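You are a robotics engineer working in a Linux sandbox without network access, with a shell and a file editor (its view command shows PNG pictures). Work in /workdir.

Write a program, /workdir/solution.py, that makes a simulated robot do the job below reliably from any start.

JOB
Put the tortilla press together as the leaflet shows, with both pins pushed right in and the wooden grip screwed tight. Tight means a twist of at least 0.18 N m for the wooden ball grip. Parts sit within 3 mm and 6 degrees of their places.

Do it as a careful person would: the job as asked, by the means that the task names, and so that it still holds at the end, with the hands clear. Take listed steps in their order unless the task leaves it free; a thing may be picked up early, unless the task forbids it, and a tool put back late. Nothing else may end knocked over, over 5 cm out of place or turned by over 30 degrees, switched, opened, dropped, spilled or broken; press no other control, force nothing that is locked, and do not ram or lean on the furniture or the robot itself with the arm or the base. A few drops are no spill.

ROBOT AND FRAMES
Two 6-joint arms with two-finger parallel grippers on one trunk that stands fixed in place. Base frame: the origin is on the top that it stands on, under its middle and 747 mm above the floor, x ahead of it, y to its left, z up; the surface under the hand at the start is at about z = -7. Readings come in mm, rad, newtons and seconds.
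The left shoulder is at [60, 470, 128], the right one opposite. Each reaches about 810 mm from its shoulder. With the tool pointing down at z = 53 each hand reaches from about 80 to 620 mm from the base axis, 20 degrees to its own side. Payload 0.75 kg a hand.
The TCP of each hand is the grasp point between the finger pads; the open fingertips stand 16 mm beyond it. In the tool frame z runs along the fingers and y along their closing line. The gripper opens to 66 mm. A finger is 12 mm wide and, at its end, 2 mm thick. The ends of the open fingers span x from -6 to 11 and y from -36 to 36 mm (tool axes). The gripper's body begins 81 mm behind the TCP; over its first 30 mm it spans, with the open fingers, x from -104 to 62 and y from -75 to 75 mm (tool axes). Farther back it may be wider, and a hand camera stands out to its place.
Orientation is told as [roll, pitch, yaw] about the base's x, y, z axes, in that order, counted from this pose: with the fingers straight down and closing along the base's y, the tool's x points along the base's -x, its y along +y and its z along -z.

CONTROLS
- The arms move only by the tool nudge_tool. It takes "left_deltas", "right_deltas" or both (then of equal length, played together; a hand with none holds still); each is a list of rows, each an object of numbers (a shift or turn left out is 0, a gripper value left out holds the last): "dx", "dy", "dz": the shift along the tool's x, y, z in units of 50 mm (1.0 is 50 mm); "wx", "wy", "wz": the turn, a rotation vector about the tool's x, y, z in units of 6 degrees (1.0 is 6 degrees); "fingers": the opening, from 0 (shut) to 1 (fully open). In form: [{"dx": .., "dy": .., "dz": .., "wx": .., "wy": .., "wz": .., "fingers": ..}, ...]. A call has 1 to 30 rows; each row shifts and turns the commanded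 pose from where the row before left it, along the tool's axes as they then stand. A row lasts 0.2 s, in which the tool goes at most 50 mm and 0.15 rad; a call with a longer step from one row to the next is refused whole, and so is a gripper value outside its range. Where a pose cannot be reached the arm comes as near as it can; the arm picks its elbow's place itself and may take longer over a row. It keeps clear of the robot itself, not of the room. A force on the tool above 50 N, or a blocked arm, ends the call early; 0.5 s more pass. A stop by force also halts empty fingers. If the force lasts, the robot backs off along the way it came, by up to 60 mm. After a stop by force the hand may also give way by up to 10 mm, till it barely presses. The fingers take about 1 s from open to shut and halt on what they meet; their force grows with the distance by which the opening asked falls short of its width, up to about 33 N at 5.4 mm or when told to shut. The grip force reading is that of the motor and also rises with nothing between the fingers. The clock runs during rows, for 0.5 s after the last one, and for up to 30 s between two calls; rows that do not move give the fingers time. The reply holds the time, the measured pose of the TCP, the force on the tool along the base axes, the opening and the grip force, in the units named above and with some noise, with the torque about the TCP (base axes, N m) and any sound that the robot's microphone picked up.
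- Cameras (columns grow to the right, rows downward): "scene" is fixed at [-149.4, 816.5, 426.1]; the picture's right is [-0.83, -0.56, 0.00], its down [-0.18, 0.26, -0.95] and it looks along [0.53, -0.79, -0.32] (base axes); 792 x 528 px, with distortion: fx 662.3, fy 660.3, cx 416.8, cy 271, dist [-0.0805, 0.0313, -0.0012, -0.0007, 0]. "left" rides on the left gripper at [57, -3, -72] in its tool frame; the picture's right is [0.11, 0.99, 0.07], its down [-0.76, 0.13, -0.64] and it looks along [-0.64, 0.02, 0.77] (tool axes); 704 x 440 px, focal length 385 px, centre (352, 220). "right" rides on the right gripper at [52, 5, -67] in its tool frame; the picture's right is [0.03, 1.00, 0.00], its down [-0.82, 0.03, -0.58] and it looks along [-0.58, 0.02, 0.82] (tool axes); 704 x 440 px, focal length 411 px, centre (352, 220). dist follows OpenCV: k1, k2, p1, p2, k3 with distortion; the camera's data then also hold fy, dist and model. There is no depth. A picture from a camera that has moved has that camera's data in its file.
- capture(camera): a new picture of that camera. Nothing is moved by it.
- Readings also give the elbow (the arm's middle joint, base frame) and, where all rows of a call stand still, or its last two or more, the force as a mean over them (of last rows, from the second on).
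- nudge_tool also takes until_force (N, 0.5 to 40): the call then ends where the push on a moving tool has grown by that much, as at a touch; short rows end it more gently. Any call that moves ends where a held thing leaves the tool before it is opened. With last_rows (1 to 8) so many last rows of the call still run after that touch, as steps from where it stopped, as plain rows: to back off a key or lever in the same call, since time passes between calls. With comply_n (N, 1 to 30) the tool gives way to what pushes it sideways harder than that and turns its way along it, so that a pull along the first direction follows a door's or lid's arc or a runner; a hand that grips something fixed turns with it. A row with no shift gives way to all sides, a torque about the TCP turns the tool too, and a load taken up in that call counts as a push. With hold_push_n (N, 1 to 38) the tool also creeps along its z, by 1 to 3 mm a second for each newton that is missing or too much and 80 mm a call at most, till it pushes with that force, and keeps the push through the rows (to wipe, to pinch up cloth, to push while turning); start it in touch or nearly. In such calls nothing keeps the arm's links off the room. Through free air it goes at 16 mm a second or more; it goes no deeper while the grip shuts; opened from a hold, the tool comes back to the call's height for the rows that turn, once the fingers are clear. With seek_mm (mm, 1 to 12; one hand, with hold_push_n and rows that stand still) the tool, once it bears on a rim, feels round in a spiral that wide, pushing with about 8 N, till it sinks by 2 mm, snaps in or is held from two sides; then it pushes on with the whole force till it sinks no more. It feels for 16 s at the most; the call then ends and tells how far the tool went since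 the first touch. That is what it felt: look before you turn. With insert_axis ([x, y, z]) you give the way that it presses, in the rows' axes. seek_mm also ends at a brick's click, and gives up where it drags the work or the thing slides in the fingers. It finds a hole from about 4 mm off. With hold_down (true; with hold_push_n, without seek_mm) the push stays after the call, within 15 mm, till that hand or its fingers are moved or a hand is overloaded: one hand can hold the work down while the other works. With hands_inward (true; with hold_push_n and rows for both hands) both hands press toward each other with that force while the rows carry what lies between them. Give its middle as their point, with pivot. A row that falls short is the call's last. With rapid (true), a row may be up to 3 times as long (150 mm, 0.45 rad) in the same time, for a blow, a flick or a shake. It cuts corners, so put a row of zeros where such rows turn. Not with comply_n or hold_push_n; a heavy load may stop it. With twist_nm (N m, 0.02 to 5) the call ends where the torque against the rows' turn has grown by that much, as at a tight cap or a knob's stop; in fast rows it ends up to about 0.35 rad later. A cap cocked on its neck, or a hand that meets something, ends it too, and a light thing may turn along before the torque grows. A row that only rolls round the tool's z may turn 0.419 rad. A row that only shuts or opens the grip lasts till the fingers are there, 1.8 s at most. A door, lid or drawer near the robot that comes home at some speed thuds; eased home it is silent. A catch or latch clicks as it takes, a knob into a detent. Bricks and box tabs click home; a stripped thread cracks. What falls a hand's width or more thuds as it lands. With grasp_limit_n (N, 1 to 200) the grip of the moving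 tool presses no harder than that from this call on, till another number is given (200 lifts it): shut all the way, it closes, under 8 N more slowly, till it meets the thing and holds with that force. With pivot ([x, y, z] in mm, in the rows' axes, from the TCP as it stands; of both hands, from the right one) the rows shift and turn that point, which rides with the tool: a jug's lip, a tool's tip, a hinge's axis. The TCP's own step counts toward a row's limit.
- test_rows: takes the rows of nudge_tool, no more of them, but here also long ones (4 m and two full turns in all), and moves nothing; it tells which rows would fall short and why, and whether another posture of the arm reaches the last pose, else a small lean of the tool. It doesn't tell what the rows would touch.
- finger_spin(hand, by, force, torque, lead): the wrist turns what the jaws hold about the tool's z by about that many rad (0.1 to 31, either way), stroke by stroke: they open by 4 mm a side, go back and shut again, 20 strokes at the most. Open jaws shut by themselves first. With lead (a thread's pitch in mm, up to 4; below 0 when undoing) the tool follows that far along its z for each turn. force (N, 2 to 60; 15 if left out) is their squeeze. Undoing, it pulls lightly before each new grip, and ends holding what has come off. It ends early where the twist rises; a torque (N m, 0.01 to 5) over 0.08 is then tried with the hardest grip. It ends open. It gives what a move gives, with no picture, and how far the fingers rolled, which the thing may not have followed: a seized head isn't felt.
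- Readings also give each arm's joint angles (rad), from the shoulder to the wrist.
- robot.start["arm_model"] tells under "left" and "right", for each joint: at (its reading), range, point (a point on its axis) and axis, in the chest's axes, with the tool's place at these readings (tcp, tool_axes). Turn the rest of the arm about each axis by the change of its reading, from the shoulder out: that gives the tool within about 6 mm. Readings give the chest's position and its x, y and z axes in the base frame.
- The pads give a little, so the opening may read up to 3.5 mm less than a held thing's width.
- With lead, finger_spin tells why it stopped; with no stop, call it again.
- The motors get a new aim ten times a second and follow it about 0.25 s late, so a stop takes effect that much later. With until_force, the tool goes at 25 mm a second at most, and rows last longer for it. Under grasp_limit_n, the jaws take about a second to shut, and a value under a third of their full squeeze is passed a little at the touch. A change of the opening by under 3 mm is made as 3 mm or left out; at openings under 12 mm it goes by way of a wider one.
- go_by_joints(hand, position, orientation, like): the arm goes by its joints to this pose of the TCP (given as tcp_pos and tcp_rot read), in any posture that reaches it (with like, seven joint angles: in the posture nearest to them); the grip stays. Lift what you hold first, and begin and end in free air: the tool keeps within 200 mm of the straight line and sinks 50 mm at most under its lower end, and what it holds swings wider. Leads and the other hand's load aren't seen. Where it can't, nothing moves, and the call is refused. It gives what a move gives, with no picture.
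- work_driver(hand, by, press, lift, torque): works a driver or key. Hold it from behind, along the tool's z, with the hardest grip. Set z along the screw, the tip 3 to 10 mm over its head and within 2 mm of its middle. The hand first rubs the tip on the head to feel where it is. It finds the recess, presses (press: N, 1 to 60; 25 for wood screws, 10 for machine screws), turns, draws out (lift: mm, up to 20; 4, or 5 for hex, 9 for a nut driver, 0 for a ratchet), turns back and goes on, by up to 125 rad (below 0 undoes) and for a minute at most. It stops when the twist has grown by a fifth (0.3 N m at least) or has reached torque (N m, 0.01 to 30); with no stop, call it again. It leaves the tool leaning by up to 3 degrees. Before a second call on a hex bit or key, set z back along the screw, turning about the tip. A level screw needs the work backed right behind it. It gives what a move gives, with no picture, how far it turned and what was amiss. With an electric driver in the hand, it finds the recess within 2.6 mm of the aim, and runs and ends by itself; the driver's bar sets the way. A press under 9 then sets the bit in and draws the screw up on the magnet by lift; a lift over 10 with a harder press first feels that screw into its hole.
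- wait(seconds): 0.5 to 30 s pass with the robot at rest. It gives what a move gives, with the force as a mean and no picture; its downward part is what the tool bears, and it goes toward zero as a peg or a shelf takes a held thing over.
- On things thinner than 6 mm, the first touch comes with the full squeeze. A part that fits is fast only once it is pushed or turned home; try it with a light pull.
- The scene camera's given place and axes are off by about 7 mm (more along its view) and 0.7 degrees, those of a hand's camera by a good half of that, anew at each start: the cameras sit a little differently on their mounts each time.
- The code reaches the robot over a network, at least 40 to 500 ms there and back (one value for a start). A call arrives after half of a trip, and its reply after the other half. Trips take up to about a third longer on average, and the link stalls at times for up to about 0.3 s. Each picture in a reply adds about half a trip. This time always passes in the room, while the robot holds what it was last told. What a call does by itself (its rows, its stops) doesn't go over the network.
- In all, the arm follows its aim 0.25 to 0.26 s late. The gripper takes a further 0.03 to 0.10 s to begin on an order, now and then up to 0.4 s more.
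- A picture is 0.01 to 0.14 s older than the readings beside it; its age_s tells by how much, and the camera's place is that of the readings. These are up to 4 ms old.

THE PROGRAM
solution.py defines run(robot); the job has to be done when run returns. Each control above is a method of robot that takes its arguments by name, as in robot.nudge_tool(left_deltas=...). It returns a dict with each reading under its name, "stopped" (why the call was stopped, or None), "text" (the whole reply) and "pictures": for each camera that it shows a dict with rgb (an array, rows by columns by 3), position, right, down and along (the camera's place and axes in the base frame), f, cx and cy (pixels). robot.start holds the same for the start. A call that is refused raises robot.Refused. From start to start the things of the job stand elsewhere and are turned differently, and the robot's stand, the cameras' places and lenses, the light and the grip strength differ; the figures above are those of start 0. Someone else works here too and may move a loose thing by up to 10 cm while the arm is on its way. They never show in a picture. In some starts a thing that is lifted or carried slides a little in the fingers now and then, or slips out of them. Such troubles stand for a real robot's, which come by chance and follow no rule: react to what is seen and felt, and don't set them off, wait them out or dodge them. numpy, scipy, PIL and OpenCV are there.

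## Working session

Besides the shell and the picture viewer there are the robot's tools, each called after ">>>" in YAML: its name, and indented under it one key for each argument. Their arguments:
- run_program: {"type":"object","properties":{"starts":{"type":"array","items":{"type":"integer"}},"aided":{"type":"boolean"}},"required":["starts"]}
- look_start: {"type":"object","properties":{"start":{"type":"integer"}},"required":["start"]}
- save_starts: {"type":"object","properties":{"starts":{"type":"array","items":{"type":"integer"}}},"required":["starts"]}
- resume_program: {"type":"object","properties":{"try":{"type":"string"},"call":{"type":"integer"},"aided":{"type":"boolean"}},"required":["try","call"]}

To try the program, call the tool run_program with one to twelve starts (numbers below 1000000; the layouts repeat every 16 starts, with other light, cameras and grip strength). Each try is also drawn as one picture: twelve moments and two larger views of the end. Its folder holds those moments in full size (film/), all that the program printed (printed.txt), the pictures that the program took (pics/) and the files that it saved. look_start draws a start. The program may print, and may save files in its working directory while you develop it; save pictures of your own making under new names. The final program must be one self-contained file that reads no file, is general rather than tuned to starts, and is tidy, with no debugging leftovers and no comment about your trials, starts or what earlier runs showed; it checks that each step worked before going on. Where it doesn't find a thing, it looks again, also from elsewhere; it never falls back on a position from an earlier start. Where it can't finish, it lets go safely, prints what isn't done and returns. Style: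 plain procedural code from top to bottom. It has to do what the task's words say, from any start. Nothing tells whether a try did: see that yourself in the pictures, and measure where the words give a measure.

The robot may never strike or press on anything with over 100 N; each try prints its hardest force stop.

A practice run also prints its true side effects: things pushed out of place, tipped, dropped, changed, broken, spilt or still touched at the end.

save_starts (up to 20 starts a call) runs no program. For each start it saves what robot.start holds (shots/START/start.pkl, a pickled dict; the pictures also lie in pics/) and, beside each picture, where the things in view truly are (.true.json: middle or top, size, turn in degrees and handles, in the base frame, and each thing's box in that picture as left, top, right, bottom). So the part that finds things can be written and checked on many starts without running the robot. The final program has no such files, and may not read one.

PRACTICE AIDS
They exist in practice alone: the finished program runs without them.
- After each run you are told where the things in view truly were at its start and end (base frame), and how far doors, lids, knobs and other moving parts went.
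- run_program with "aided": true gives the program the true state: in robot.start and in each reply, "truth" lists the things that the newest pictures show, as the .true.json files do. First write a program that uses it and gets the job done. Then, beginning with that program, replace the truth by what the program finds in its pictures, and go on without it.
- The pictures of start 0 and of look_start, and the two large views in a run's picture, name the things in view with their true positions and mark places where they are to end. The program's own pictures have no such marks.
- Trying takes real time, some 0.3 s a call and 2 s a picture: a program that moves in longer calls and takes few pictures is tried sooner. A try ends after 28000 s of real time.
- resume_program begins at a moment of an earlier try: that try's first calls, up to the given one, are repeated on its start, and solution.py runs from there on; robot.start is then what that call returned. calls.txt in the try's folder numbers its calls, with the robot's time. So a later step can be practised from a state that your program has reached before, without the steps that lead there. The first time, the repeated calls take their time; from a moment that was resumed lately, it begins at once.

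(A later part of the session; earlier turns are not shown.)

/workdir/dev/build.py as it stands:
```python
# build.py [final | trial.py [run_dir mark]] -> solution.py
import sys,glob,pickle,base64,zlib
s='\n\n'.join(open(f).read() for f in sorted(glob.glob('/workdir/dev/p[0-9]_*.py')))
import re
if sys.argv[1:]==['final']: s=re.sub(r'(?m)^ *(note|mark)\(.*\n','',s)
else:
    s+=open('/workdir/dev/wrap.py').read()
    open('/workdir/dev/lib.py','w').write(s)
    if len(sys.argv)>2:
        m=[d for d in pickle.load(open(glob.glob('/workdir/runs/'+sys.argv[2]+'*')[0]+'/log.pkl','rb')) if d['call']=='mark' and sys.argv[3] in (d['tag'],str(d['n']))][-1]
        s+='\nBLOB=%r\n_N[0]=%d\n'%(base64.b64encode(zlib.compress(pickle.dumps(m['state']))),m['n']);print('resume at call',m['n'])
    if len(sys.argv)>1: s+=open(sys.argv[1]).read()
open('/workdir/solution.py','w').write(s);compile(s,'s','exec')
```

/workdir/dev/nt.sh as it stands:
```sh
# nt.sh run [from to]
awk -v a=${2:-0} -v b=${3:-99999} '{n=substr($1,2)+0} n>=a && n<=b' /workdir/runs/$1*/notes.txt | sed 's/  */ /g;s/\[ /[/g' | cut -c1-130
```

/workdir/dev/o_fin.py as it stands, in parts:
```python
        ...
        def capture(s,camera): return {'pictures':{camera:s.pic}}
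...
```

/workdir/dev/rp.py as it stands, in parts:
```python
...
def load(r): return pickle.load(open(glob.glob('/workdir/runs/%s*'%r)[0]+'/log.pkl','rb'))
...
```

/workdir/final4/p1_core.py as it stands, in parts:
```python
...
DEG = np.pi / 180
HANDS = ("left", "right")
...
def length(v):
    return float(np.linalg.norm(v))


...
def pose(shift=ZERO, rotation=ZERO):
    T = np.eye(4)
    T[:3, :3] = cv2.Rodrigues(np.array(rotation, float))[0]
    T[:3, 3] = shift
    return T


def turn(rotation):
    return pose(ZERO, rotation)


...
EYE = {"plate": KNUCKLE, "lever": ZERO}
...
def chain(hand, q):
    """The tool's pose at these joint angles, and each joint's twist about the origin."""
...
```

View /tmp/m.png

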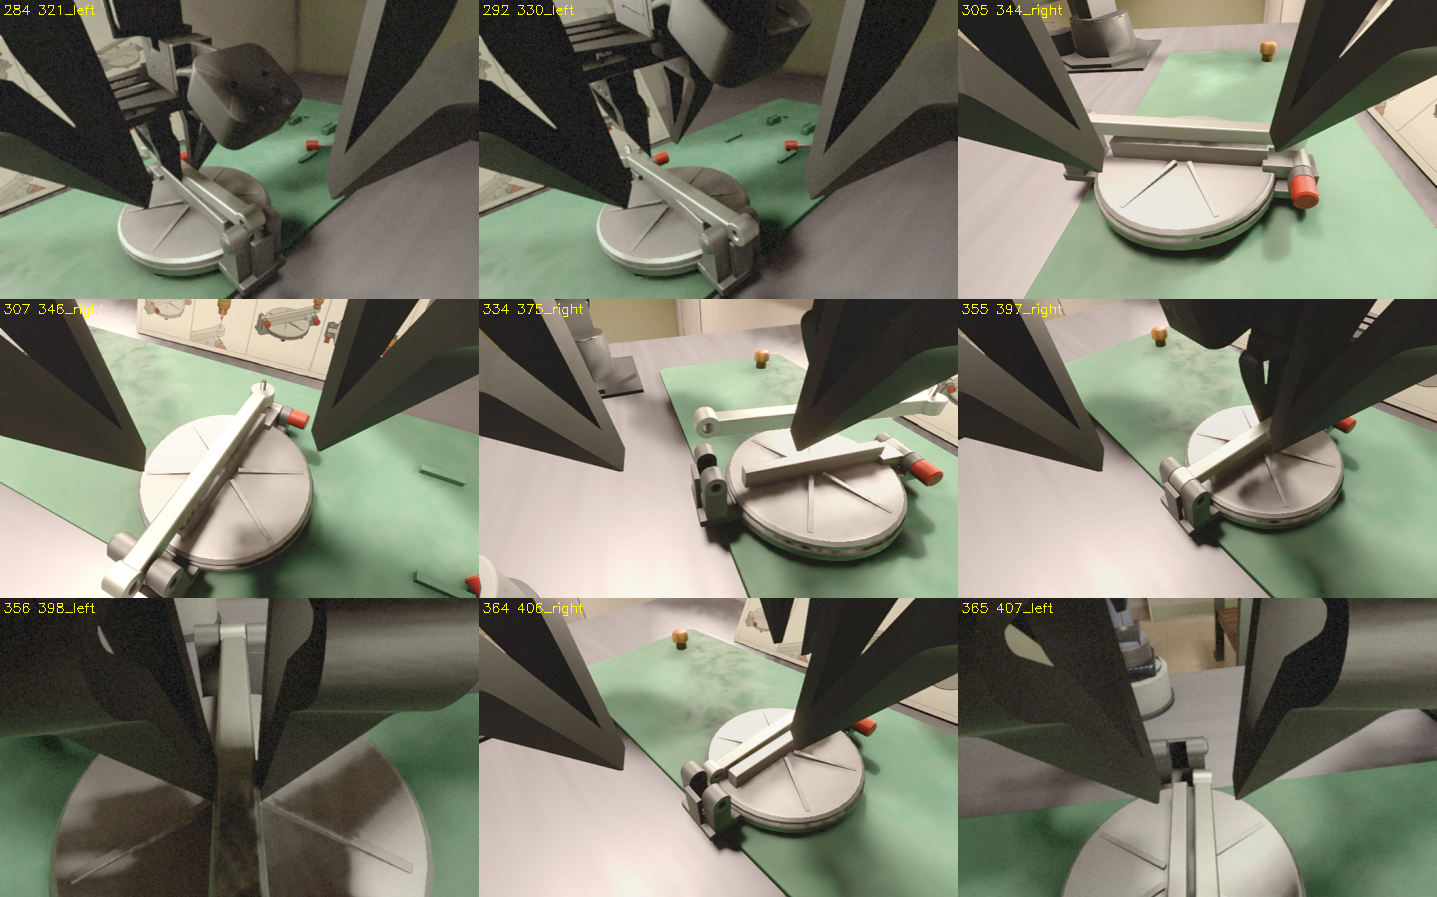

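```bash
cd /workdir/dev; sed -n 1,12p p3_move.py; sed -n 76,226p p3_move.py; cat wrap.py; python3 build.py
```

```text
# ---------------------------------------------------------------- moving

PAD = np.array([2.5, 0, 10])  # the point of the tool at which things are held
STIFFNESS = 1000 * np.array([43, 265, 227, 78, 37, 30])  # N mm per rad
FINGERTIP = np.array([0, 0, 16.4])
HAND_BALLS = np.array([(0, 50, -97, 30), (0, -50, -97, 30), (0, 0, -105, 38), (-75, 0, -108, 33),
                       (45, 0, -85, 22), (0, 0, -150, 40), (0, 0, -200, 40)])
FINGER_BALLS = np.array([(2.5, 1, 11, 5), (2, 4, 0, 9), (0, 9, -15, 14), (-2, 16, -35, 20),
                         (-4, 24, -58, 24)])
WALL = -580  # the y of the wall beside the right arm




def rows_along(path):
    steps = [inv(a) @ b for a, b in zip(path, path[1:])]
    return [dict(zip(("dx", "dy", "dz", "wx", "wy", "wz"),
                     np.r_[T[:3, 3] / 50, rotation_of(T) / (6 * DEG)].tolist())) for T in steps]


def nudge(hand, rows, **options):
    """Plays the rows. False if they were stopped."""
    for i in range(0, len(rows), 30):
        stopped = read(W["robot"].nudge_tool(**{hand + "_deltas": rows[i:i + 30]}, **options))["stopped"]
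        if stopped:
            W["aim"][hand] = W["joints"][hand]
        for holder, (name, width) in W["held"].items():
            if opening(holder) < 0.45 * width:
                raise Setback(f"the {name} has slipped from the fingers")
        if stopped:
            return False
    return True


def way(hand, q, by, count):
    """Poses of the tool as the joints turn: a straight line if it is short, and never below one."""
    path = [chain(hand, q + t * by)[0] for t in np.linspace(0, 1, count + 1)]
    for T, straight in zip(path, np.linspace(path[0][:3, 3], path[-1][:3, 3], count + 1)):
        T[:3, 3] = straight if abs(by).max() < 0.45 else [*T[:2, 3], max(T[2, 3], straight[2])]
    return path


def move_joints(hand, by, step=30, share=1.0):
    """Turns the joints, each after taking up that share of the lead which its friction asks for."""
    q, old = W["joints"][hand], W["lead"][hand]
    full = np.where(abs(by) > 1e-6, np.sign(by) * JOINT_LAG, old)
    lead = old + share * (full - old)
    count, excess = 0, 2
    while excess > 1:
        count = max(count + 1, int(count * excess))
        path = way(hand, q + JOINT_SAG + lead, by, count)
        excess = max(max(length(T[:3, 3]) / step, length(rotation_of(T)) / 0.11)
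                     for T in (inv(a) @ b for a, b in zip(path, path[1:])))
    path = [chain(hand, q + JOINT_SAG + old)[0]] + path[1 if abs(by).max() < 0.03 else 0:]
    W["aim"][hand] = W["aim"][hand] + lead - old + by
    nudge(hand, rows_along(path))
    went = W["joints"][hand] - q
    lead = np.clip(lead + by - went, -JOINT_LAG, JOINT_LAG)
    W["lead"][hand] = lead + (full - lead) * np.clip(went * np.sign(by) / 0.02, 0, 1)


def move(name, goal, step=30):
    """Moves a hand, or the part that it holds, to goal or as near as the arm reaches."""
    hand = hand_of(name)
    q = joints_for(hand, tool_for(name, goal))
    q += max(0, JOINT_LOW[2] - 0.05 - q[2]) * np.array([0, -0.5, 1, 0, -0.5, 0])
    while q[1] < -0.2 and elbow(hand, q)[1] < WALL + 35:
        q[1] += 0.01
    by = q.clip(JOINT_LOW - 0.05, JOINT_HIGH + 0.05) - W["joints"][hand]
    by[abs(by) < [0.001, 0.001, 0.002, 0.008, 0.008, 0.008]] = 0
    move_joints(hand, by, step)


def guide(name, goal, slack, lift, step):
    """Moves toward goal and up by lift, without straining against errors within slack."""
    move(name, raised(goal @ pose((inv(goal) @ where(name))[:3, 3].clip(-slack, slack)), lift), step)


def force(hand):
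    return np.array(W["reply"][hand + "_ft_force"])


def levers(hand, point):
    """How a point that rides with the hand moves as each joint turns."""
    twists = chain(hand, W["joints"][hand] + W["est"][hand + " joints"])[1]
    return twists[:3] + np.cross(twists[3:].T, point).T


def settle(name, goal, point=ZERO, within=1.0, tries=12):
    """Brings a point of a hand or held part to where goal puts it, with the three big joints."""
    hand, landed = hand_of(name), False
    for _ in range(tries):
        here = apply(where(name), point)
        miss = point - apply(inv(goal), here)
        landed = landed or force(hand)[2] > 10
        if landed:
            miss -= min(0, miss @ goal[2, :3]) * goal[2, :3]
        if (abs(miss) < within).all():
            return
        miss[abs(miss) < 0.5 * np.array(within)] = 0
        arms = levers(hand, here)[:, :3]
        by = np.linalg.solve(arms, goal[:3, :3] @ miss)
        by[abs(by) * np.linalg.norm(arms, axis=0) < 0.35 * np.min(within)] = 0
        move_joints(hand, np.r_[0.8 * by / max(1, abs(by).max() / 0.06), ZERO], 2, 0.6)


def bear(hand, push):
    """Winds up the soft joints, so that the fingers push harder by about that force."""
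    move_joints(hand, levers(hand, apply(where(hand), PAD)).T @ push / STIFFNESS, 6, 0)


def ease(hand):
    """Takes the command back to where the arm is, so that it neither pushes nor springs away."""
    move_joints(hand, (W["joints"][hand] - W["aim"][hand]).clip(-0.2, 0.2), 6, 0)
    W["lead"][hand] = np.zeros(6)


def route(hand, goal):
    """The least gap on a way up, over and down to goal, and the way's two upper corners.
    It is no higher than it takes to pass clear of everything."""
    ends = where(hand), goal
    load = apply(inv(ends[0]), part_points(part for part in PARTS if hand_of(part) == hand))
    load = np.vstack([load, *both_fingers(FINGERTIP, opening(hand))])
    posts, plans = in_the_way_of(hand), []
    for height in (30, 45, 60, 80, 100, 125, 160):
        over = [raised(T, max(0, ground() + height - apply(T, load)[:, 2].min())) for T in ends]
        a, b = (joints_for(hand, T) for T in over)
        gap = min(min(gap_to(posts, apply(T, load), 0), room_for(hand, T, opening(hand)) + 8,
                      gap_to(posts, *arm_balls(hand, T, opening(hand))),
                      apply(T, load)[:, 2].min() - ground() - 10) for T in way(hand, a, b - a, 14))
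        plans.append((min(gap, 15) - 0.02 * height, gap, *over))
        if gap > 15:
            break
    return max(plans, key=itemgetter(0))[1:]


def travel(name, goal):
    hand, goal = hand_of(name), tool_for(name, goal)
    _, up, over = route(hand, goal)
    if up[2, 3] > where(hand)[2, 3] + 2:
        move(hand, up, 20)
    move(hand, over, 22 if hand in W["held"] else 35)
    if over[2, 3] > goal[2, 3] + 2:
        move(hand, goal, 15)
    W["aim"][hand] = W["joints"][hand] + W["lead"][hand]


def fingers(hand, width, **options):
    nudge(hand, [{"fingers": float(np.clip(width / 66, 0, 1))}, {}], **options)


def touch_down(hand, goal):
    """Sets the shut fingers down at goal."""
    fingers(hand, 4)
    travel(hand, raised(goal, 15))
    settle(hand, raised(goal, 6), FINGERTIP, 2.5, 4)
    settle(hand, raised(goal, -3), FINGERTIP, (4, 4, 2), 1)


def press_down(hand, newtons, sideways=ZERO):
    bear(hand, sideways - (newtons - force(hand)[2]) * Z)




# ================================================================ development wrapper
import pickle as _pk, copy as _cp, traceback as _tb, time as _tm, base64 as _b64, zlib as _zl
np.set_printoptions(precision=1, suppress=True, linewidth=200)
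_LOG = []
_N = [0]
def _state():
    return _cp.deepcopy({k: v for k, v in W.items() if k not in ("robot", "reply", "shots")})
class _Spy:
    def __init__(s, r): s.r = r; s.start = r.start; s.Refused = r.Refused; s.truth = r.start.get("truth")
    def __getattr__(s, name):
        def call(**kw):
            r = getattr(s.r, name)(**kw); _N[0] += 1
            d = {k: v for k, v in r.items() if k != "pictures"}
            d.update(call=name, kw=kw, n=_N[0])
            if r.get("truth"): s.truth = r["truth"]
            if name == "capture":
                p = dict(r["pictures"][kw["camera"]]); p["rgb"] = cv2.imencode(".jpg", p["rgb"], [cv2.IMWRITE_JPEG_QUALITY, 98, cv2.IMWRITE_JPEG_SAMPLING_FACTOR, cv2.IMWRITE_JPEG_SAMPLING_FACTOR_444])[1]
                d.update(picture=p, state=_state(), reply={k: v for k, v in W["reply"].items() if k != "pictures"}, fits=[])
            else:
                ex = [l for l in r["text"].split("\n") if not l.startswith(("left_", "right_", "chest", "t:")) and "allow a turn" not in l and "mean" not in l and not l.startswith("stops so far")]
                if ex: note("!", " | ".join(ex)[:300])
            _LOG.append(d); return r
        return call
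_snap, _see = snap, see
def snap(hand):
    s = _snap(hand); s["log"] = _LOG[-1]; return s
def see(shot, name, *a, **k):
    if __import__("sys")._getframe(1).f_code.co_name == "try_pose": return _see(shot, name, *a, **k)
    before = _state(); res = []; global fit; f0 = fit
    def f1(*a, **k): res.append(f0(*a, **k)); return res[-1]
    fit = f1
    try: ok = _see(shot, name, *a, **k)
    finally: fit = f0
    shot["log"]["fits"].append(dict(name=name, q=res[-1][0], ok=ok, before=before, est=_cp.deepcopy(res[-1][1]), parent=dict(W["parent"])))
    if not ok: note("not seen", shot["log"]["n"], name, res[-1][0])
    return ok
_TXT = []
def note(*a): _TXT.append("[%d] " % _N[0] + " ".join(("%.2f" % x if isinstance(x, float) else str(x)) for x in a))
def mark(tag):
    _LOG.append(dict(call="mark", tag=tag, n=_N[0], state=_state())); note("==", tag, "t=%.0f" % W["reply"]["t"])
def restore(robot, blob):
    W.update(_pk.loads(_zl.decompress(_b64.b64decode(blob)))); W["robot"] = robot; W["reply"] = robot.start; W["shots"] = []
_TN = {"base": "tortilla press base", "plate": "press top plate", "lever": "press lever", "grip": "wooden ball grip", "first pin": "hinge pin", "second pin": "hinge pin"}
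_TC = {"base": (0, 0, 31.2), "plate": (0, 13.5, 12.3), "lever": (0, 102.7, 3.7), "grip": (0, 0, 17.8), "first pin": (22.4, 0, 0), "second pin": (22.4, 0, 0)}
def truth(name):
    c = [t for t in (W["robot"].truth or []) if t["name"] == _TN[name]]
    if name in W["est"]: c.sort(key=lambda t: length(t["centre"] - spot(name, _TC[name])))
    return c[0] if c else None
def cheat(name):
    c = [t for t in W["robot"].start["truth"] if t["name"] == _TN[name]]
    if not c: return
    t = c[-1 if name == "second pin" else 0]
    T = pose(t["centre"], (t["yaw"] + (180 if name in PINS else 0)) * DEG * Z) @ turn((np.pi if name == "grip" and t["tilt"] > 90 else 0) * X) @ pose(-np.array(_TC[name]) * size())
    flat = name in ("base", "plate")
    assume(name, T, (8, 8, 5), (0.002, 0.002, 0.05) if flat else (0.05, 0.1, 0.05))
def tell(*names):
    for n in names:
        t = truth(n); T = where(n)
        print("   ", n, "est", spot(n, _TC[n]), "yaw %.1f" % (heading(T[:3, 0]) / DEG), "true", t and (t["centre"], t["yaw"], t["tilt"]))
_run = globals().get("run")
def run(robot):
    spy = _Spy(robot); t0 = _tm.process_time()
    _LOG.append(dict(call="start", n=0, start={k: (v if k != "pictures" else {c: {a: b for a, b in p.items() if a != "rgb"} for c, p in v.items()}) for k, v in robot.start.items()}))
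    try: (globals().get("trial") or _run)(spy)
    except Exception: print(_tb.format_exc()[-1500:])
    finally:
        mark("end"); note("cpu %.0f s" % (_tm.process_time() - t0)); open("notes.txt", "w").write("\n".join(_TXT) + "\n"); _pk.dump(_LOG, open("log.pkl", "wb"))
```

```bash
cd /workdir/dev; sed -n 1,20p p2_find.py; sed -n 75,215p p2_find.py
```

```text
# ---------------------------------------------------------------- finding the parts

GREEN = np.array([-0.7, -0.3])
CELL = 2.5
GRID = np.dstack(np.meshgrid(np.arange(70, 640, CELL), np.arange(-620, 660, CELL), 0, indexing="ij"))
COLOUR = {"base": "not green", "plate": "not green", "lever": "not green", "grip": "wood",
          "first pin": "red", "second pin": "red"}
MIDDLE = {"base": 18 * Z, "plate": 5 * Z, "lever": BAR_MIDDLE, "grip": 23 * Z,
          "first pin": ZERO, "second pin": ZERO}
# How a part may rest: its tilt about its y in degrees, the height of its middle over the board,
# and how many of its headings look alike from afar.
RESTS = {"base": [(0, 18, 2)], "plate": [(0, 5, 1)], "first pin": [(0, 10, 1)], "second pin": [(0, 10, 1)],
         "lever": [(0, 10, 2), (90, 3, 2), (-90, 3, 2), (132, 11, 2), (-132, 11, 2), (180, 14, 2)],
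         "grip": [(0, 21, 1), (180, 10, 1), (85, 12, 8), (130, 12, 8)]}
ROLLS_ON_BASE = {"plate": (0,), "lever": (0, 0.6, -0.6)}
SLANT = {"base": 0.002, "plate": 0.02, "lever": 0.04, "grip": (0.1, 0.1, 0),
         "first pin": (0, 0.2, 0), "second pin": (0, 0.2, 0)}
TWIN = {"first pin": "second pin", "second pin": "first pin", "lever": "plate"}


def footprint(name, T, points):
    """Which of the points lie straight below the part when it has that pose."""
    below = points.reshape(-1, 3) * [1, 1, 0] - 200 * Z
    return behind(name, T, T[:3, 3] + 1e5 * Z, below).reshape(points.shape[:-1])


def resting(name, at, yaw, tilt, height):
    return (pose((*at[:2], ground() + height * size()), yaw * Z) @ turn(tilt * DEG * Y)
            @ pose(-size() * MIDDLE[name]))


def mistaken(name):
    """Whether the part would lie inside another one that looks like it, or the lever on nothing."""
    if name == "lever" and "base" in W["est"] and length(middle(name) - middle("base")) > 110:
        lowest = min(spot(name, end)[2] for end in (ZERO, 2 * BAR_MIDDLE))
        if not -15 < lowest - ground() < 30:
            return True
    if TWIN.get(name) not in W["est"]:
        return False
    point = apply(inv(where(TWIN[name])), middle(name)) / size()
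    return hidden(SHAPES[TWIN[name]]["hulls"], point, point[None], 3)[0]


def standing_out(shot):
    """Where the picture differs from its wider surroundings, as on a slim thing on any ground."""
    around = np.float32(cv2.medianBlur(np.ascontiguousarray(shot["rgb"]), 71))
    return (abs(shot["rgb"] - around) / (around + 14)).max(2) > 0.13


def outline_matches(shot, name):
    """Places and turns at which the part's colour and outline show, each with its score."""
    height = ground() + RESTS[name][0][1]
    solid = coloured(shot, "not green") - 0.5
    solid = from_above(shot, 0.5 * solid + standing_out(shot) if name == "lever" else solid, height)
    colour = cv2.GaussianBlur(from_above(shot, coloured(shot, COLOUR[name]), height), (0, 0), 2)
    allowed = (colour > 0.35) & (apply(inv(W["board"]), GRID)[..., 0] < W["board size"][0] + 12)
    if name in PINS and TWIN[name] in W["est"]:
        eye = camera_of(shot)[:3, 3]
        rays = unit(GRID + height * Z - eye)
        allowed &= np.linalg.norm(np.cross(rays, middle(TWIN[name]) - eye), axis=2) > 14
    if not allowed.any():
        return []
    half = 54
    cells = CELL * np.dstack(np.mgrid[-half:half + 1, -half:half + 1, 0:1])
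    template = np.float32(footprint(name, resting(name, ZERO, 0, 0, 0), cells))
    template = cv2.GaussianBlur(template, (0, 0), 1) - cv2.GaussianBlur(template, (0, 0), 5)
    template /= template.clip(0).sum()
    yaws = [0] if name == "grip" else range(0, 180 if name == "lever" else 360, 5)
    area = find_objects(np.uint8(solid != 0))[0]
    scores = np.array([cv2.filter2D(solid[area], -1, cv2.warpAffine(
        template, cv2.getRotationMatrix2D((half, half), yaw, 1), template.shape),
        borderType=cv2.BORDER_CONSTANT) for yaw in yaws])
    scores += colour[area] * (COLOUR[name] != "not green")
    scores *= allowed[area]
    highest = maximum_filter(scores, (7, 17, 17), mode=("wrap", "nearest", "nearest"))
    peaks = (scores > 0.3) & (scores == highest)
    return [(scores[k, i, j], GRID[area][i, j], yaws[k] * DEG, shot) for k, i, j in np.argwhere(peaks)]


def likeness(name, shots):
    """How well these pictures bear out a part's pose; about zero if it isn't there.
    Of the loose lever only edges that run across it count, since any straight line looks like its bar."""
    total = 0
    for shot in shots:
        edges = in_sight(shot, name, W["est"])
        if len(edges[0]) < 15:
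            continue
        pixels, normals, _ = predict(shot, name, W["est"], *edges)
        excess = nearest_edges(shot, pixels, normals, 1.3)[2] - 0.8 * GOOD_FIT
        if name == "lever" and not W["parent"][name]:
            sideways = predict(shot, name, W["est"], edges[0], 0 * edges[1] + Y)[1]
            excess = excess[abs((normals * sideways).sum(1)) < 0.92] + 0.3 * GOOD_FIT
        total += excess.sum() / max(len(excess), 15) ** 0.25
    return total


def try_pose(name, guess, doubt, shots, own, limit):
    """Fits a guess of a pose to its own picture and then to the others, leaving the filter as it is.
    Gives the likeness, the new estimates and their covariance."""
    start, result = (W["est"], W["cov"]), (0, W["est"], W["cov"])
    W["est"], W["cov"] = dict(start[0]), start[1].copy()
    assume(name, guess, *doubt)
    if see(own, name, limit):
        for shot in shots:
            if shot is not own:
                see(shot, name)
        if not mistaken(name):
            result = likeness(name, shots), W["est"], W["cov"]
    W["est"], W["cov"] = start
    return result


def look_alikes(T):
    """Poses in which the lever's bar lies on the same line, either way round and in any of its rests."""
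    bar, level = pose(size() * BAR_MIDDLE), np.arctan2(T[2, 0], T[2, 2])
    rolls = sorted((wrap(level + rest[0] * DEG) for rest in RESTS["lever"]), key=abs)
    return [T @ bar @ pose(slide * Y, roll * Y) @ turn(swing * Z) @ inv(bar)
            for slide, roll, swing in product((0, -22, 22), [0] + rolls[1:], (0, np.pi))]


def search(name, shots, close=False):
    """Looks for a part anywhere in these pictures."""
    matches, guesses = [match for shot in shots for match in outline_matches(shot, name)], []
    if name in W["est"]:
        attach(name, None)
        on_base = [seat(name) @ pose(abs(roll) * 25 * Z, roll * Y) for roll in ROLLS_ON_BASE.get(name, ())]
        guesses += product([where(name)] + on_base, shots)
    for _, at, yaw, shot in sorted(matches, key=lambda match: -match[0])[:2 if name == "grip" else 6]:
        for tilt, height, turns in RESTS[name]:
            guesses += [(resting(name, at, yaw + 2 * np.pi * i / turns, tilt, height), shot)
                        for i in range(turns)]
    tried = [(0, W["est"], W["cov"])]
    for T, own in guesses:
        up = abs(T[2, :3])
        tried.append(try_pose(name, T, (30 - 25 * up, SLANT[name] + 0.2 * up), shots, own, 9))
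    proof, est, _ = max(tried, key=itemgetter(0))
    if proof and close and name == "lever":
        tried += [try_pose(name, T, ((6, 9, 6), (0.02, 0.06, 0.02)), shots, own, 25)
                  for T, own in product(look_alikes(est[name]), (shots[0], shots[2]))]
    proof, W["est"], W["cov"] = max(tried, key=itemgetter(0))
    return proof > 0
```

>>> run_program:
  starts: [408,424]
  aided: true

```text
start 408: the program ran to its end; ended at 955 s after 484 calls; force stops 0; side effects: none; picture: runs/063_start408/film.png
truly, at the start (base frame, mm): tortilla press base middle [327.0, 37.0, 34.0], turned -104.0 degrees; press top plate middle [355.0, 254.0, 15.0], turned 113.0 degrees; hinge pin middle [262.0, -189.0, 12.0], turned 39.0 degrees; press lever middle [339.0, -143.0, 22.0], turned -96.0 degrees; hinge pin middle [386.0, -318.0, 12.0], turned -153.0 degrees; wooden ball grip middle [410.0, 366.0, 21.0], turned -96.0 degrees; green drying board middle [333.0, 22.0, 6.0], turned -92.0 degrees; tortilla press leaflet middle [602.0, 110.0, 126.0], turned -91.0 degrees
truly, at the end (base frame, mm): tortilla press base middle [287.0, 59.0, 34.0], turned -113.0 degrees; press top plate middle [300.0, 54.0, 35.0], turned -113.0 degrees; hinge pin middle [196.0, 86.0, 56.0], turned -113.0 degrees; press lever middle [293.0, 57.0, 59.0], turned -112.0 degrees; hinge pin middle [371.0, 12.0, 32.0], turned -113.0 degrees; wooden ball grip middle [382.0, 20.0, 79.0], turned 57.0 degrees; green drying board middle [333.0, 23.0, 6.0], turned -92.0 degrees; tortilla press leaflet middle [602.0, 110.0, 126.0], turned -91.0 degrees
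Setback: the second pin is no longer where it was.
The tortilla press is put together.

start 424: the program ran to its end; ended at 875 s after 562 calls; force stops 0; side effects: none; picture: runs/063_start424/film.png
truly, at the start (base frame, mm): tortilla press base middle [327.0, 37.0, 34.0], turned -104.0 degrees; press top plate middle [355.0, 254.0, 15.0], turned 113.0 degrees; hinge pin middle [262.0, -189.0, 12.0], turned 39.0 degrees; press lever middle [339.0, -143.0, 22.0], turned -96.0 degrees; hinge pin middle [386.0, -318.0, 12.0], turned -153.0 degrees; wooden ball grip middle [410.0, 366.0, 21.0], turned -96.0 degrees; green drying board middle [333.0, 22.0, 6.0], turned -92.0 degrees; tortilla press leaflet middle [602.0, 110.0, 126.0], turned -91.0 degrees
truly, at the end (base frame, mm): tortilla press base middle [284.0, 38.0, 34.0], turned -96.0 degrees; press top plate middle [298.0, 38.0, 35.0], turned -96.0 degrees; hinge pin middle [189.0, 37.0, 56.0], turned -95.0 degrees; press lever middle [290.0, 39.0, 59.0], turned -95.0 degrees; hinge pin middle [378.0, 18.0, 31.0], turned -96.0 degrees; wooden ball grip middle [386.0, 30.0, 79.0], turned 56.0 degrees; green drying board middle [334.0, 23.0, 6.0], turned -92.0 degrees; tortilla press leaflet middle [602.0, 110.0, 126.0], turned -91.0 degrees
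Setback: the second pin is no longer where it was.
The tortilla press is put together.
```

```bash
cd /workdir; cat > solution.py <<'E'
def run(robot):
    s=robot.start
    for h in ('left','right'): print(h,*[s[h+k] for k in ('_tcp_pos','_tcp_rot','_ft_force','_opening')])
    for c in ('left','right'):
        for t in robot.capture(camera=c)['truth']:
            if 'lever' in t['name']: print(t['centre'],t['yaw'],t['tilt']); return
E
```

```text
(no output)
```

>>> resume_program:
  try: "062_start408"
  call: 357
  aided: true

```text
start 408: the program ran to its end; ended at 743 s after 1 calls; force stops 0; side effects: press lever is still touched; picture: runs/064_start408/film.png
truly, at the start (base frame, mm): tortilla press base middle [327.0, 37.0, 34.0], turned -104.0 degrees; press top plate middle [355.0, 254.0, 15.0], turned 113.0 degrees; hinge pin middle [262.0, -189.0, 12.0], turned 39.0 degrees; press lever middle [339.0, -143.0, 22.0], turned -96.0 degrees; hinge pin middle [386.0, -318.0, 12.0], turned -153.0 degrees; wooden ball grip middle [410.0, 366.0, 21.0], turned -96.0 degrees; green drying board middle [333.0, 22.0, 6.0], turned -92.0 degrees; tortilla press leaflet middle [602.0, 110.0, 126.0], turned -91.0 degrees
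truly, at the end (base frame, mm): tortilla press base middle [284.0, 39.0, 34.0], turned -96.0 degrees; press top plate middle [298.0, 38.0, 35.0], turned -96.0 degrees; hinge pin middle [262.0, -188.0, 12.0], turned 39.0 degrees; press lever middle [289.0, 38.0, 60.0], turned -97.0 degrees; hinge pin middle [378.0, 18.0, 31.0], turned -97.0 degrees; wooden ball grip middle [409.0, 367.0, 21.0], turned -96.0 degrees; green drying board middle [333.0, 23.0, 6.0], turned -92.0 degrees; tortilla press leaflet middle [602.0, 110.0, 126.0], turned -91.0 degrees
left [296.7, 39.2, 61.4] [-0.126, -0.049, 3.054] [2.9, -8.3, -1.7] 13.4
right [170.8, -5.9, 160.8] [-0.066, -0.241, 0.96] [0.1, -6.0, -1.8] 66.1
[289.0, 38.0, 60.0] -97.0 2
```

>>> resume_program:
  try: "062_start408"
  call: 360
  aided: true

```text
start 408: the program ran to its end; ended at 747 s after 1 calls; force stops 0; side effects: press lever is still touched; picture: runs/065_start408/film.png
truly, at the start (base frame, mm): tortilla press base middle [327.0, 37.0, 34.0], turned -104.0 degrees; press top plate middle [355.0, 254.0, 15.0], turned 113.0 degrees; hinge pin middle [262.0, -189.0, 12.0], turned 39.0 degrees; press lever middle [339.0, -143.0, 22.0], turned -96.0 degrees; hinge pin middle [386.0, -318.0, 12.0], turned -153.0 degrees; wooden ball grip middle [410.0, 366.0, 21.0], turned -96.0 degrees; green drying board middle [333.0, 22.0, 6.0], turned -92.0 degrees; tortilla press leaflet middle [602.0, 110.0, 126.0], turned -91.0 degrees
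truly, at the end (base frame, mm): tortilla press base middle [284.0, 39.0, 34.0], turned -96.0 degrees; press top plate middle [298.0, 38.0, 35.0], turned -96.0 degrees; hinge pin middle [262.0, -188.0, 12.0], turned 39.0 degrees; press lever middle [289.0, 38.0, 60.0], turned -97.0 degrees; hinge pin middle [378.0, 18.0, 31.0], turned -97.0 degrees; wooden ball grip middle [409.0, 367.0, 21.0], turned -96.0 degrees; green drying board middle [333.0, 23.0, 6.0], turned -92.0 degrees; tortilla press leaflet middle [602.0, 110.0, 126.0], turned -91.0 degrees
left [297.3, 39.2, 61.4] [-0.121, -0.054, 3.051] [-1.3, -1.7, -0.4] 13.4
right [170.8, -5.9, 160.8] [-0.066, -0.241, 0.96] [0.1, -6.0, -1.8] 66.1
[289.0, 38.0, 60.0] -97.0 2
```

>>> resume_program:
  try: "062_start408"
  call: 361
  aided: true

```text
start 408: the program ran to its end; ended at 749 s after 1 calls; force stops 0; side effects: press lever is still touched; picture: runs/066_start408/film.png
truly, at the start (base frame, mm): tortilla press base middle [327.0, 37.0, 34.0], turned -104.0 degrees; press top plate middle [355.0, 254.0, 15.0], turned 113.0 degrees; hinge pin middle [262.0, -189.0, 12.0], turned 39.0 degrees; press lever middle [339.0, -143.0, 22.0], turned -96.0 degrees; hinge pin middle [386.0, -318.0, 12.0], turned -153.0 degrees; wooden ball grip middle [410.0, 366.0, 21.0], turned -96.0 degrees; green drying board middle [333.0, 22.0, 6.0], turned -92.0 degrees; tortilla press leaflet middle [602.0, 110.0, 126.0], turned -91.0 degrees
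truly, at the end (base frame, mm): tortilla press base middle [284.0, 39.0, 34.0], turned -96.0 degrees; press top plate middle [298.0, 38.0, 35.0], turned -97.0 degrees; hinge pin middle [262.0, -188.0, 12.0], turned 39.0 degrees; press lever middle [293.0, 54.0, 89.0], turned -97.0 degrees; hinge pin middle [378.0, 18.0, 31.0], turned -97.0 degrees; wooden ball grip middle [409.0, 367.0, 21.0], turned -96.0 degrees; green drying board middle [333.0, 23.0, 6.0], turned -92.0 degrees; tortilla press leaflet middle [602.0, 110.0, 126.0], turned -91.0 degrees
left [301.6, 55.9, 89.3] [-0.108, -0.115, 3.058] [1.8, -4.0, -3.0] 13.4
right [170.8, -5.9, 160.8] [-0.066, -0.241, 0.96] [0.1, -5.9, -1.8] 66.1
[293.0, 54.0, 89.0] -97.0 3
```

```bash
cd /workdir; cat runs/0[3-6]*/notes.txt | grep ' ! ' | sed 's/^\[[0-9]*\] //; s/[-0-9.]\+/N/g' | cut -c1-220 | sort | uniq -c | sort -rn | head -20; cat > solution.py <<'E'
def run(robot):
    s=robot.start
    print([k for k in s if not k.startswith(('left','right'))], s['stopped'])
    print([l for l in s['text'].split('\n') if not l.startswith(('right_','chest'))])
E
```

```text
    175 ! hardest press of base, trunk or arm so far: N N
    127 ! right hand out of reach, approached as far as the arm can: row N (row N: the arm would meet the robot's body; short by N mm and N rad)
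    123 ! stopped in row N (left hand): the torque grew by the amount asked; the commanded pose is now the measured one
     30 ! stopped in row N (left hand): the held thing left the tool; the commanded pose is now the measured one
     26 ! stopped in row N (right hand): the held thing left the tool; the commanded pose is now the measured one
     22 ! stopped in row N (right hand): the torque grew by the amount asked; the commanded pose is now the measured one
     20 ! left hand out of reach, approached as far as the arm can: row N (row N: the arm would meet the other arm; short by N mm and N rad)
     10 ! right hand out of reach, approached as far as the arm can: row N (row N: the arm would meet the other arm; short by N mm and N rad)
      8 ! stopped in row N (left hand): the force on the tool passed its limit at N N (the readings are from after the stop); the commanded pose is now the measured one
      3 ! stopped in row N (right hand): the force on the tool passed its limit at N N (the readings are from after the stop); the commanded pose is now the measured one
      3 ! stopped in row N (right hand): the arm was blocked (hand on the other arm); the commanded pose is now the measured one
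      3 ! left hand out of reach, approached as far as the arm can: row N (row N: the arm would meet the robot's body; short by N mm and N rad)
      2 ! stopped in row N (right hand): the arm was blocked; the commanded pose is now the measured one
      2 ! stopped in row N (left hand): the arm was blocked (hand on something outside); the commanded pose is now the measured one
      1 ! the right wrist leant on something, up to N N
      1 ! the right upper arm leant on something, up to N N | hardest press of base, trunk or arm so far: N N | stopped in row N (right hand): the arm was blocked (upper arm on something outside); the commanded pose is now the m
      1 ! the left wrist leant on something, up to N N | stopped in row N (right hand): the arm was blocked (hand on the other arm); the commanded pose is now the measured one
      1 ! stopped in row N (left hand): the arm was blocked; the commanded pose is now the measured one
      1 ! hardest press of base, trunk or arm so far: N N | stopped in row N (left hand): the torque grew by the amount asked; the commanded pose is now the measured one
```

>>> resume_program:
  try: "062_start408"
  call: 347
  aided: true

```text
start 408: the program ran to its end; ended at 730 s after 0 calls; force stops 0; side effects: press lever is still touched; picture: runs/067_start408/film.png
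truly, at the start (base frame, mm): tortilla press base middle [327.0, 37.0, 34.0], turned -104.0 degrees; press top plate middle [355.0, 254.0, 15.0], turned 113.0 degrees; hinge pin middle [262.0, -189.0, 12.0], turned 39.0 degrees; press lever middle [339.0, -143.0, 22.0], turned -96.0 degrees; hinge pin middle [386.0, -318.0, 12.0], turned -153.0 degrees; wooden ball grip middle [410.0, 366.0, 21.0], turned -96.0 degrees; green drying board middle [333.0, 22.0, 6.0], turned -92.0 degrees; tortilla press leaflet middle [602.0, 110.0, 126.0], turned -91.0 degrees
truly, at the end (base frame, mm): tortilla press base middle [284.0, 39.0, 34.0], turned -96.0 degrees; press top plate middle [298.0, 38.0, 35.0], turned -97.0 degrees; hinge pin middle [262.0, -188.0, 12.0], turned 39.0 degrees; press lever middle [290.0, 39.0, 74.0], turned -97.0 degrees; hinge pin middle [378.0, 18.0, 31.0], turned -97.0 degrees; wooden ball grip middle [409.0, 367.0, 21.0], turned -96.0 degrees; green drying board middle [333.0, 23.0, 6.0], turned -92.0 degrees; tortilla press leaflet middle [602.0, 110.0, 126.0], turned -91.0 degrees
['stopped', 'text', 't', 'chest position', 'chest axes', 'truth', 'pictures', 'arm_model'] None
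['t: 729.6', 'left_tcp_pos: [297.5, 39.9, 75.2]', 'left_tcp_rot: [-0.122, -0.023, 3.061]', 'left_ft_force: [-3.6, 5.6, -2.2]', 'left_ft_torque: [-0.04, -0.09, 0.02]', 'left_opening: 13.4', 'left_grip_force: 33.3', 'left_joint angles: [1.086, 0.613, 0.0, 1.178, -0.047, 1.464, -2.131]', 'left_elbow: [162.9, 274.1, 339.1]', "left joints allow a turn about the tool's z of: [0.873, -5.061]"]
```

```bash
cd /workdir/dev; python3 build.py; cat o_aim.py | head -40; cat > o_cmd.py <<'E'
from rp import *
def rd(d,h): return pose(d[h+'_tcp_pos'],Rotation.from_euler('xyz',d[h+'_tcp_rot']).as_rotvec())@turn(np.pi*Y)
L=load(sys.argv[1]); a,b=int(sys.argv[2]),int(sys.argv[3])
C={h:rd(L[0]['start'],h) for h in HANDS}; last=dict(C)
for d in L:
    if d['call']!='nudge_tool': continue
    for h in HANDS:
        if h+'_deltas' in d['kw']:
            c0=C[h]
            for r in d['kw'][h+'_deltas']: C[h]=C[h]@pose([50*r.get(k,0) for k in('dx','dy','dz')],[6*DEG*r.get(k,0) for k in('wx','wy','wz')])
            T=rd(d,h)
            if a<=d['n']<=b: print(d['n'],h[0],len(d['kw'][h+'_deltas']),'cmd',C[h][:3,3]-c0[:3,3],'went',T[:3,3]-last[h][:3,3],'ahead',C[h][:3,3]-T[:3,3],d[h+'_ft_force'],d['stopped'] or '')
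            if d['stopped']: C[h]=T
            last[h]=T
E
sh nt.sh 063_start408 | grep -n "lever\|between\|set down\|at stop"
```

```text
from rp import *
L=load(sys.argv[1]); h=sys.argv[2]; rng=[tuple(map(int,a.split('-'))) for a in sys.argv[3:]]
def meas(d): return pose(d[h+"_tcp_pos"],Rotation.from_euler("xyz", d[h+"_tcp_rot"]).as_rotvec())@turn(np.pi*Y)
aim=meas(L[0]['start']);E=[]
for d in L:
    if d['call']!='nudge_tool': continue
    R=d['kw'].get(h+'_deltas',[])
    for r in R: aim=aim@pose(50*np.array([r.get(k,0) for k in('dx','dy','dz')]),6*DEG*np.array([r.get(k,0) for k in('wx','wy','wz')]))
    ex=[l for l in d['text'].split('\n') if 'reach' in l or 'stopped in' in l]
    if d['stopped'] or (ex and R): aim=meas(d)
    if R or ex:
        e=(solve_arm(h,aim)-solve_arm(h,meas(d)))*1000
        if any(a<=d['n']<=b for a,b in rng) or ex: print(d['n'],len(R),e.round(),(aim-meas(d))[:3,3],np.array(d[h+'_ft_force']),ex[0][:60] if ex else '')
10:[61] between [1.8 0.5 10.9]
14:[81] located lever True [0.6 0.5 1.7] [-0. 0. 1.] [0.54, 0.47, 0.34, 0.32]
38:[199] located lever True [-0.3 -1.7 0.6] [-0. 0. 1.] [0.55, 0.48, 0.33, 0.35]
39:[209] closed on lever 0.50 [-0.3 -0.3 0.6]
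40:[211] == lever held t=421
44:[234] between [-0.4 -0.3 10. ]
45:[236] set down [1. -0.5 3.2] [-0.9 -7.3 -1.9]
46:[237] at stop [1.8 -2.6 2.9] [6. 3.7 0.6]
47:[242] lies lever 14 [1.2 0. 0.1] [-0.2 0.9 0.1]
48:[242] == lever t=470
53:[262] lies lever 38 [0.7 -0.9 -0.1] [-0. -0.6 0.1]
74:[332] lies lever 21 [-0.3 -0.5 -0. ] [-0.1 -2.4 -0.3]
91:[438] lies lever 30 [-0.3 0.2 -0.1] [0.1 -0.1 1.7]
102:[444] lies lever 25 [-0.6 1.2 -0.3] [0. -0.9 1.7]
104:[444] in line lever -5.14 -0.24
106:[444] in line lever -5.14 -0.24
107:[456] closed on lever -0.70 [0.1 -0.5 -0.8]
109:[472] lies lever 32 [0.6 0.4 -0.2] [0.3 -0.9 0.2]
119:[478] lies lever 26 [0.2 1.5 -0.4] [-0. -0.4 0.2]
121:[478] in line lever -0.33 -0.42
123:[478] in line lever -0.33 -0.42
```

```bash
cd /workdir/dev; python3 o_aim.py 063_start408 right 210-242; sed -n '329,356p' ../runs/062_start408/calls.txt | awk '{printf "%s:%.1f%s ",$1,$2-p,substr($4,1,1);p=$2}'; echo; sed -n '258,293p' ../runs/062_start408/calls.txt | awk '{printf "%s:%.1f%s ",$1,$2-p,substr($4,1,1);p=$2}'; cat > o_ez.py <<'E'
from rp import *
# how big is aim - joints at captures, and the force with it
for run in sorted(glob.glob('/workdir/runs/06[03]*')+glob.glob('/workdir/runs/05[0-9]*')):
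    try: L=pickle.load(open(run+'/log.pkl','rb'))
    except Exception: continue
    for d in L:
        if d['call']=='capture':
            s=d['state']
            for h,(n,_) in s['held'].items():
                if n in EYE:
                    e=chain(h,s['aim'][h])[0][:3,3]-chain(h,s['joints'][h])[0][:3,3]
                    if length(e)>16: print(run[-12:],d['n'],h,n,e,((s['aim'][h]-s['joints'][h])*1000).round(),d['reply'][h+'_ft_force'])
E
python3 o_ez.py | uniq -f2 | head -40
```

```text
210 5 [  4. -14. -15.  12.  -1.   0.] [-0.3  6.9  9.5] [-0.1 -0.6 -4.3] 
212 4 [  2. -22.  -9.  11.  -8.  -5.] [-0.6  5.4 11. ] [ 0.4 -1.1 -3.4] 
213 14 [  1.   9. -35.  13.   8.   7.] [-1.9  3.7  3. ] [ -2.8 -11.1  -2. ] 
214 1 [ -6.  -2. -11.  19.   2.   4.] [0.4 0.7 2.4] [0.3 2.1 0.6] 
221 3 [  2.   5. -18.  15.   6.  -3.] [-3.2  2.2  0.3] [-0.5 -2.   0.6] 
222 2 [ -6.  -3. -16.  17.  -0.   1.] [1.2 1.7 4.6] [ -2.7 -12.   -0.7] 
223 2 [ -7. -27.  22.  15. -20.  10.] [1.9 0.6 7.5] [-1.5 -0.8 -0.9] 
224 2 [-7. -1. -7. 15.  1.  5.] [1.3 0.  0.9] [-1.4 -3.4  0.3] 
225 2 [ -6. -29.  -1.  15.  -6.   8.] [ 1.2  1.6 15.1] [-0.7 -2.5 -2.4] 
226 2 [  1. -33.   6.  15.  -7.   6.] [-2.2  2.4 15.2] [-0.7 -5.4 -2.9] 
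227 2 [  3. -32.   4.  15.  -5.   5.] [-3.6  2.8 15.5] [ 1.6  4.1 -1.4] 
228 1 [  4. -27. -17.  14.  12.   1.] [-4.1  2.4 18.7] [ 3.8 12.6 -0.3] 
229 2 [  3. -38.  -9.  14.   0.   3.] [-3.4  3.6 22.5] [ 1.2  2.3 -2.2] 
230 6 [  2.  -3. -10.  15.   1.   2.] [-3.1  2.4  2.9] [-0.6 -4.3 -0.8] 
231 6 [ -3. -14.  11.  14.  -4.   9.] [-0.4 -0.3  3.2] [-0.5 -5.6 -1.1] 
232 2 [ -5. -27.  40.  13. -21.  14.] [ 0.6 -0.9  2.5] [-1.7 -2.8  0. ] 
235 3 [  6. -34.   6.  11.  -3.   4.] [-4.4  3.1 16. ] [ 3.7 13.6 -0.6] 
236 2 [ -3.  -9. -10.  16.   4.  -5.] [-1.   1.3  6.3] [-0.9 -7.3 -1.9] 
237 6 [ 39.  -2. -28.  26.  14.  -7.] [-24.8  11.7   6.1] [6.  3.7 0.6] 
238 6 [ -2. -21.  13.  14.  -5.   3.] [-1.2  0.   6.9] [-0.7  0.3 -1.3] 
239 2 [ -2. -21.  11.  14.  -5.   5.] [-1.4  0.3  6.9] [2.  6.4 0.1] 
240 5 [ -3. -41.   3.  12.  -6.   6.] [ 0.2  0.6 20.7] [-1.1 -0.7 -2.1] 
415 0 [0. 0. 0. 0. 0. 0.] [0. 0. 0.] [0.7 0.9 0. ] stopped in row 25 (left hand): the torque grew by the amount
329:701.4c 330:2.1n 331:1.4n 332:1.5n 333:4.2n 334:0.4c 335:0.7c 336:2.9n 337:0.5c 338:0.7c 339:1.6n 340:1.1n 341:3.2n 342:1.7n 343:1.3n 344:1.3n 345:1.3n 346:1.2n 347:1.1n 348:1.1n 349:1.2n 350:1.2n 351:1.3n 352:2.5n 353:1.5n 354:1.1n 355:0.5c 356:0.7c 
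258:547.0c 259:2.4n 260:3.2n 261:1.6n 262:4.9n 263:0.5c 264:0.6c 265:3.8n 266:0.5c 267:0.7c 268:2.0n 269:1.3n 270:1.5n 271:1.1n 272:1.1n 273:1.1n 274:1.1n 275:1.2n 276:1.2n 277:1.1n 278:1.1n 279:1.1n 280:1.3n 281:2.1n 282:1.7n 283:1.3n 284:0.5c 285:0.6c 286:1.8n 287:1.4n 288:2.1n 289:1.6n 290:1.5n 291:1.9n 292:0.5c 293:0.6c 055_start329 263 right plate [ 6.2  4.4 19.9] [ -8. -29. -21.   3.   0.  -8.] [0.2, 2.0, -9.7]
055_start329 423 right plate [ 1.5  4.7 19.9] [  2. -34. -12.  -0.  -1.   2.] [0.1, 1.3, -9.3]
060_start380 304 right lever [ 5.8  0.6 22.9] [ -5. -41.  -4.  -3.  -4.  -6.] [1.2, 0.7, -3.9]
060_start382 43 left plate [ 5.3 -3.  15.8] [  2. -25. -18.  -1.   6.  -4.] [1.6, -1.0, -8.5]
```

```bash
cd /workdir; cat > solution.py <<'E'
def run(robot):
    s=robot.start
    print([l for l in s['text'].split('\n') if not l.startswith(('right_','chest')) and not any(k in l for k in ('torque','opening','grip_f','elbow','allow'))])
E
```

```text
(no output)
```

>>> resume_program:
  try: "062_start408"
  call: 341
  aided: true

```text
start 408: the program ran to its end; ended at 722 s after 0 calls; force stops 0; side effects: press lever is still touched; picture: runs/068_start408/film.png
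truly, at the start (base frame, mm): tortilla press base middle [327.0, 37.0, 34.0], turned -104.0 degrees; press top plate middle [355.0, 254.0, 15.0], turned 113.0 degrees; hinge pin middle [262.0, -189.0, 12.0], turned 39.0 degrees; press lever middle [339.0, -143.0, 22.0], turned -96.0 degrees; hinge pin middle [386.0, -318.0, 12.0], turned -153.0 degrees; wooden ball grip middle [410.0, 366.0, 21.0], turned -96.0 degrees; green drying board middle [333.0, 22.0, 6.0], turned -92.0 degrees; tortilla press leaflet middle [602.0, 110.0, 126.0], turned -91.0 degrees
truly, at the end (base frame, mm): tortilla press base middle [284.0, 39.0, 34.0], turned -96.0 degrees; press top plate middle [298.0, 38.0, 35.0], turned -97.0 degrees; hinge pin middle [262.0, -188.0, 12.0], turned 39.0 degrees; press lever middle [290.0, 40.0, 80.0], turned -97.0 degrees; hinge pin middle [378.0, 18.0, 31.0], turned -97.0 degrees; wooden ball grip middle [409.0, 367.0, 21.0], turned -96.0 degrees; green drying board middle [333.0, 23.0, 6.0], turned -92.0 degrees; tortilla press leaflet middle [602.0, 110.0, 126.0], turned -91.0 degrees
['t: 721.7', 'left_tcp_pos: [297.1, 41.4, 81.5]', 'left_tcp_rot: [-0.114, -0.016, 3.063]', 'left_ft_force: [-2.5, 3.5, -1.5]', 'left_joint angles: [1.086, 0.593, 0.0, 1.19, -0.049, 1.463, -2.129]']
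```

>>> resume_program:
  try: "062_start408"
  call: 360
  aided: true

```text
start 408: the program ran to its end; ended at 746 s after 0 calls; force stops 0; side effects: press lever is still touched; picture: runs/069_start408/film.png
truly, at the start (base frame, mm): tortilla press base middle [327.0, 37.0, 34.0], turned -104.0 degrees; press top plate middle [355.0, 254.0, 15.0], turned 113.0 degrees; hinge pin middle [262.0, -189.0, 12.0], turned 39.0 degrees; press lever middle [339.0, -143.0, 22.0], turned -96.0 degrees; hinge pin middle [386.0, -318.0, 12.0], turned -153.0 degrees; wooden ball grip middle [410.0, 366.0, 21.0], turned -96.0 degrees; green drying board middle [333.0, 22.0, 6.0], turned -92.0 degrees; tortilla press leaflet middle [602.0, 110.0, 126.0], turned -91.0 degrees
truly, at the end (base frame, mm): tortilla press base middle [284.0, 39.0, 34.0], turned -96.0 degrees; press top plate middle [298.0, 38.0, 35.0], turned -96.0 degrees; hinge pin middle [262.0, -188.0, 12.0], turned 39.0 degrees; press lever middle [289.0, 38.0, 60.0], turned -97.0 degrees; hinge pin middle [378.0, 18.0, 31.0], turned -97.0 degrees; wooden ball grip middle [409.0, 367.0, 21.0], turned -96.0 degrees; green drying board middle [333.0, 23.0, 6.0], turned -92.0 degrees; tortilla press leaflet middle [602.0, 110.0, 126.0], turned -91.0 degrees
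['t: 745.9', 'left_tcp_pos: [297.3, 39.2, 61.4]', 'left_tcp_rot: [-0.121, -0.054, 3.051]', 'left_ft_force: [-1.3, -1.7, -0.4]', 'left_joint angles: [1.077, 0.641, 0.0, 1.18, -0.023, 1.452, -2.155]']
```

>>> resume_program:
  try: "062_start408"
  call: 340
  aided: true

```text
start 408: the program ran to its end; ended at 719 s after 0 calls; force stops 0; side effects: press lever is still touched; picture: runs/070_start408/film.png
truly, at the start (base frame, mm): tortilla press base middle [327.0, 37.0, 34.0], turned -104.0 degrees; press top plate middle [355.0, 254.0, 15.0], turned 113.0 degrees; hinge pin middle [262.0, -189.0, 12.0], turned 39.0 degrees; press lever middle [339.0, -143.0, 22.0], turned -96.0 degrees; hinge pin middle [386.0, -318.0, 12.0], turned -153.0 degrees; wooden ball grip middle [410.0, 366.0, 21.0], turned -96.0 degrees; green drying board middle [333.0, 22.0, 6.0], turned -92.0 degrees; tortilla press leaflet middle [602.0, 110.0, 126.0], turned -91.0 degrees
truly, at the end (base frame, mm): tortilla press base middle [284.0, 39.0, 34.0], turned -96.0 degrees; press top plate middle [298.0, 38.0, 35.0], turned -97.0 degrees; hinge pin middle [262.0, -188.0, 12.0], turned 39.0 degrees; press lever middle [290.0, 39.0, 95.0], turned -97.0 degrees; hinge pin middle [378.0, 18.0, 31.0], turned -97.0 degrees; wooden ball grip middle [409.0, 367.0, 21.0], turned -96.0 degrees; green drying board middle [333.0, 23.0, 6.0], turned -92.0 degrees; tortilla press leaflet middle [602.0, 110.0, 126.0], turned -91.0 degrees
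['t: 718.5', 'left_tcp_pos: [297.2, 40.0, 96.6]', 'left_tcp_rot: [-0.089, 0.0, 3.067]', 'left_ft_force: [-0.3, -0.4, -0.3]', 'left_joint angles: [1.086, 0.564, 0.0, 1.187, -0.049, 1.464, -2.124]', 'left hand out of reach, approached as far as the arm can: row 1 (row 1: the arm would meet the other arm; short by 5.0 mm and 0.0 rad)']
```

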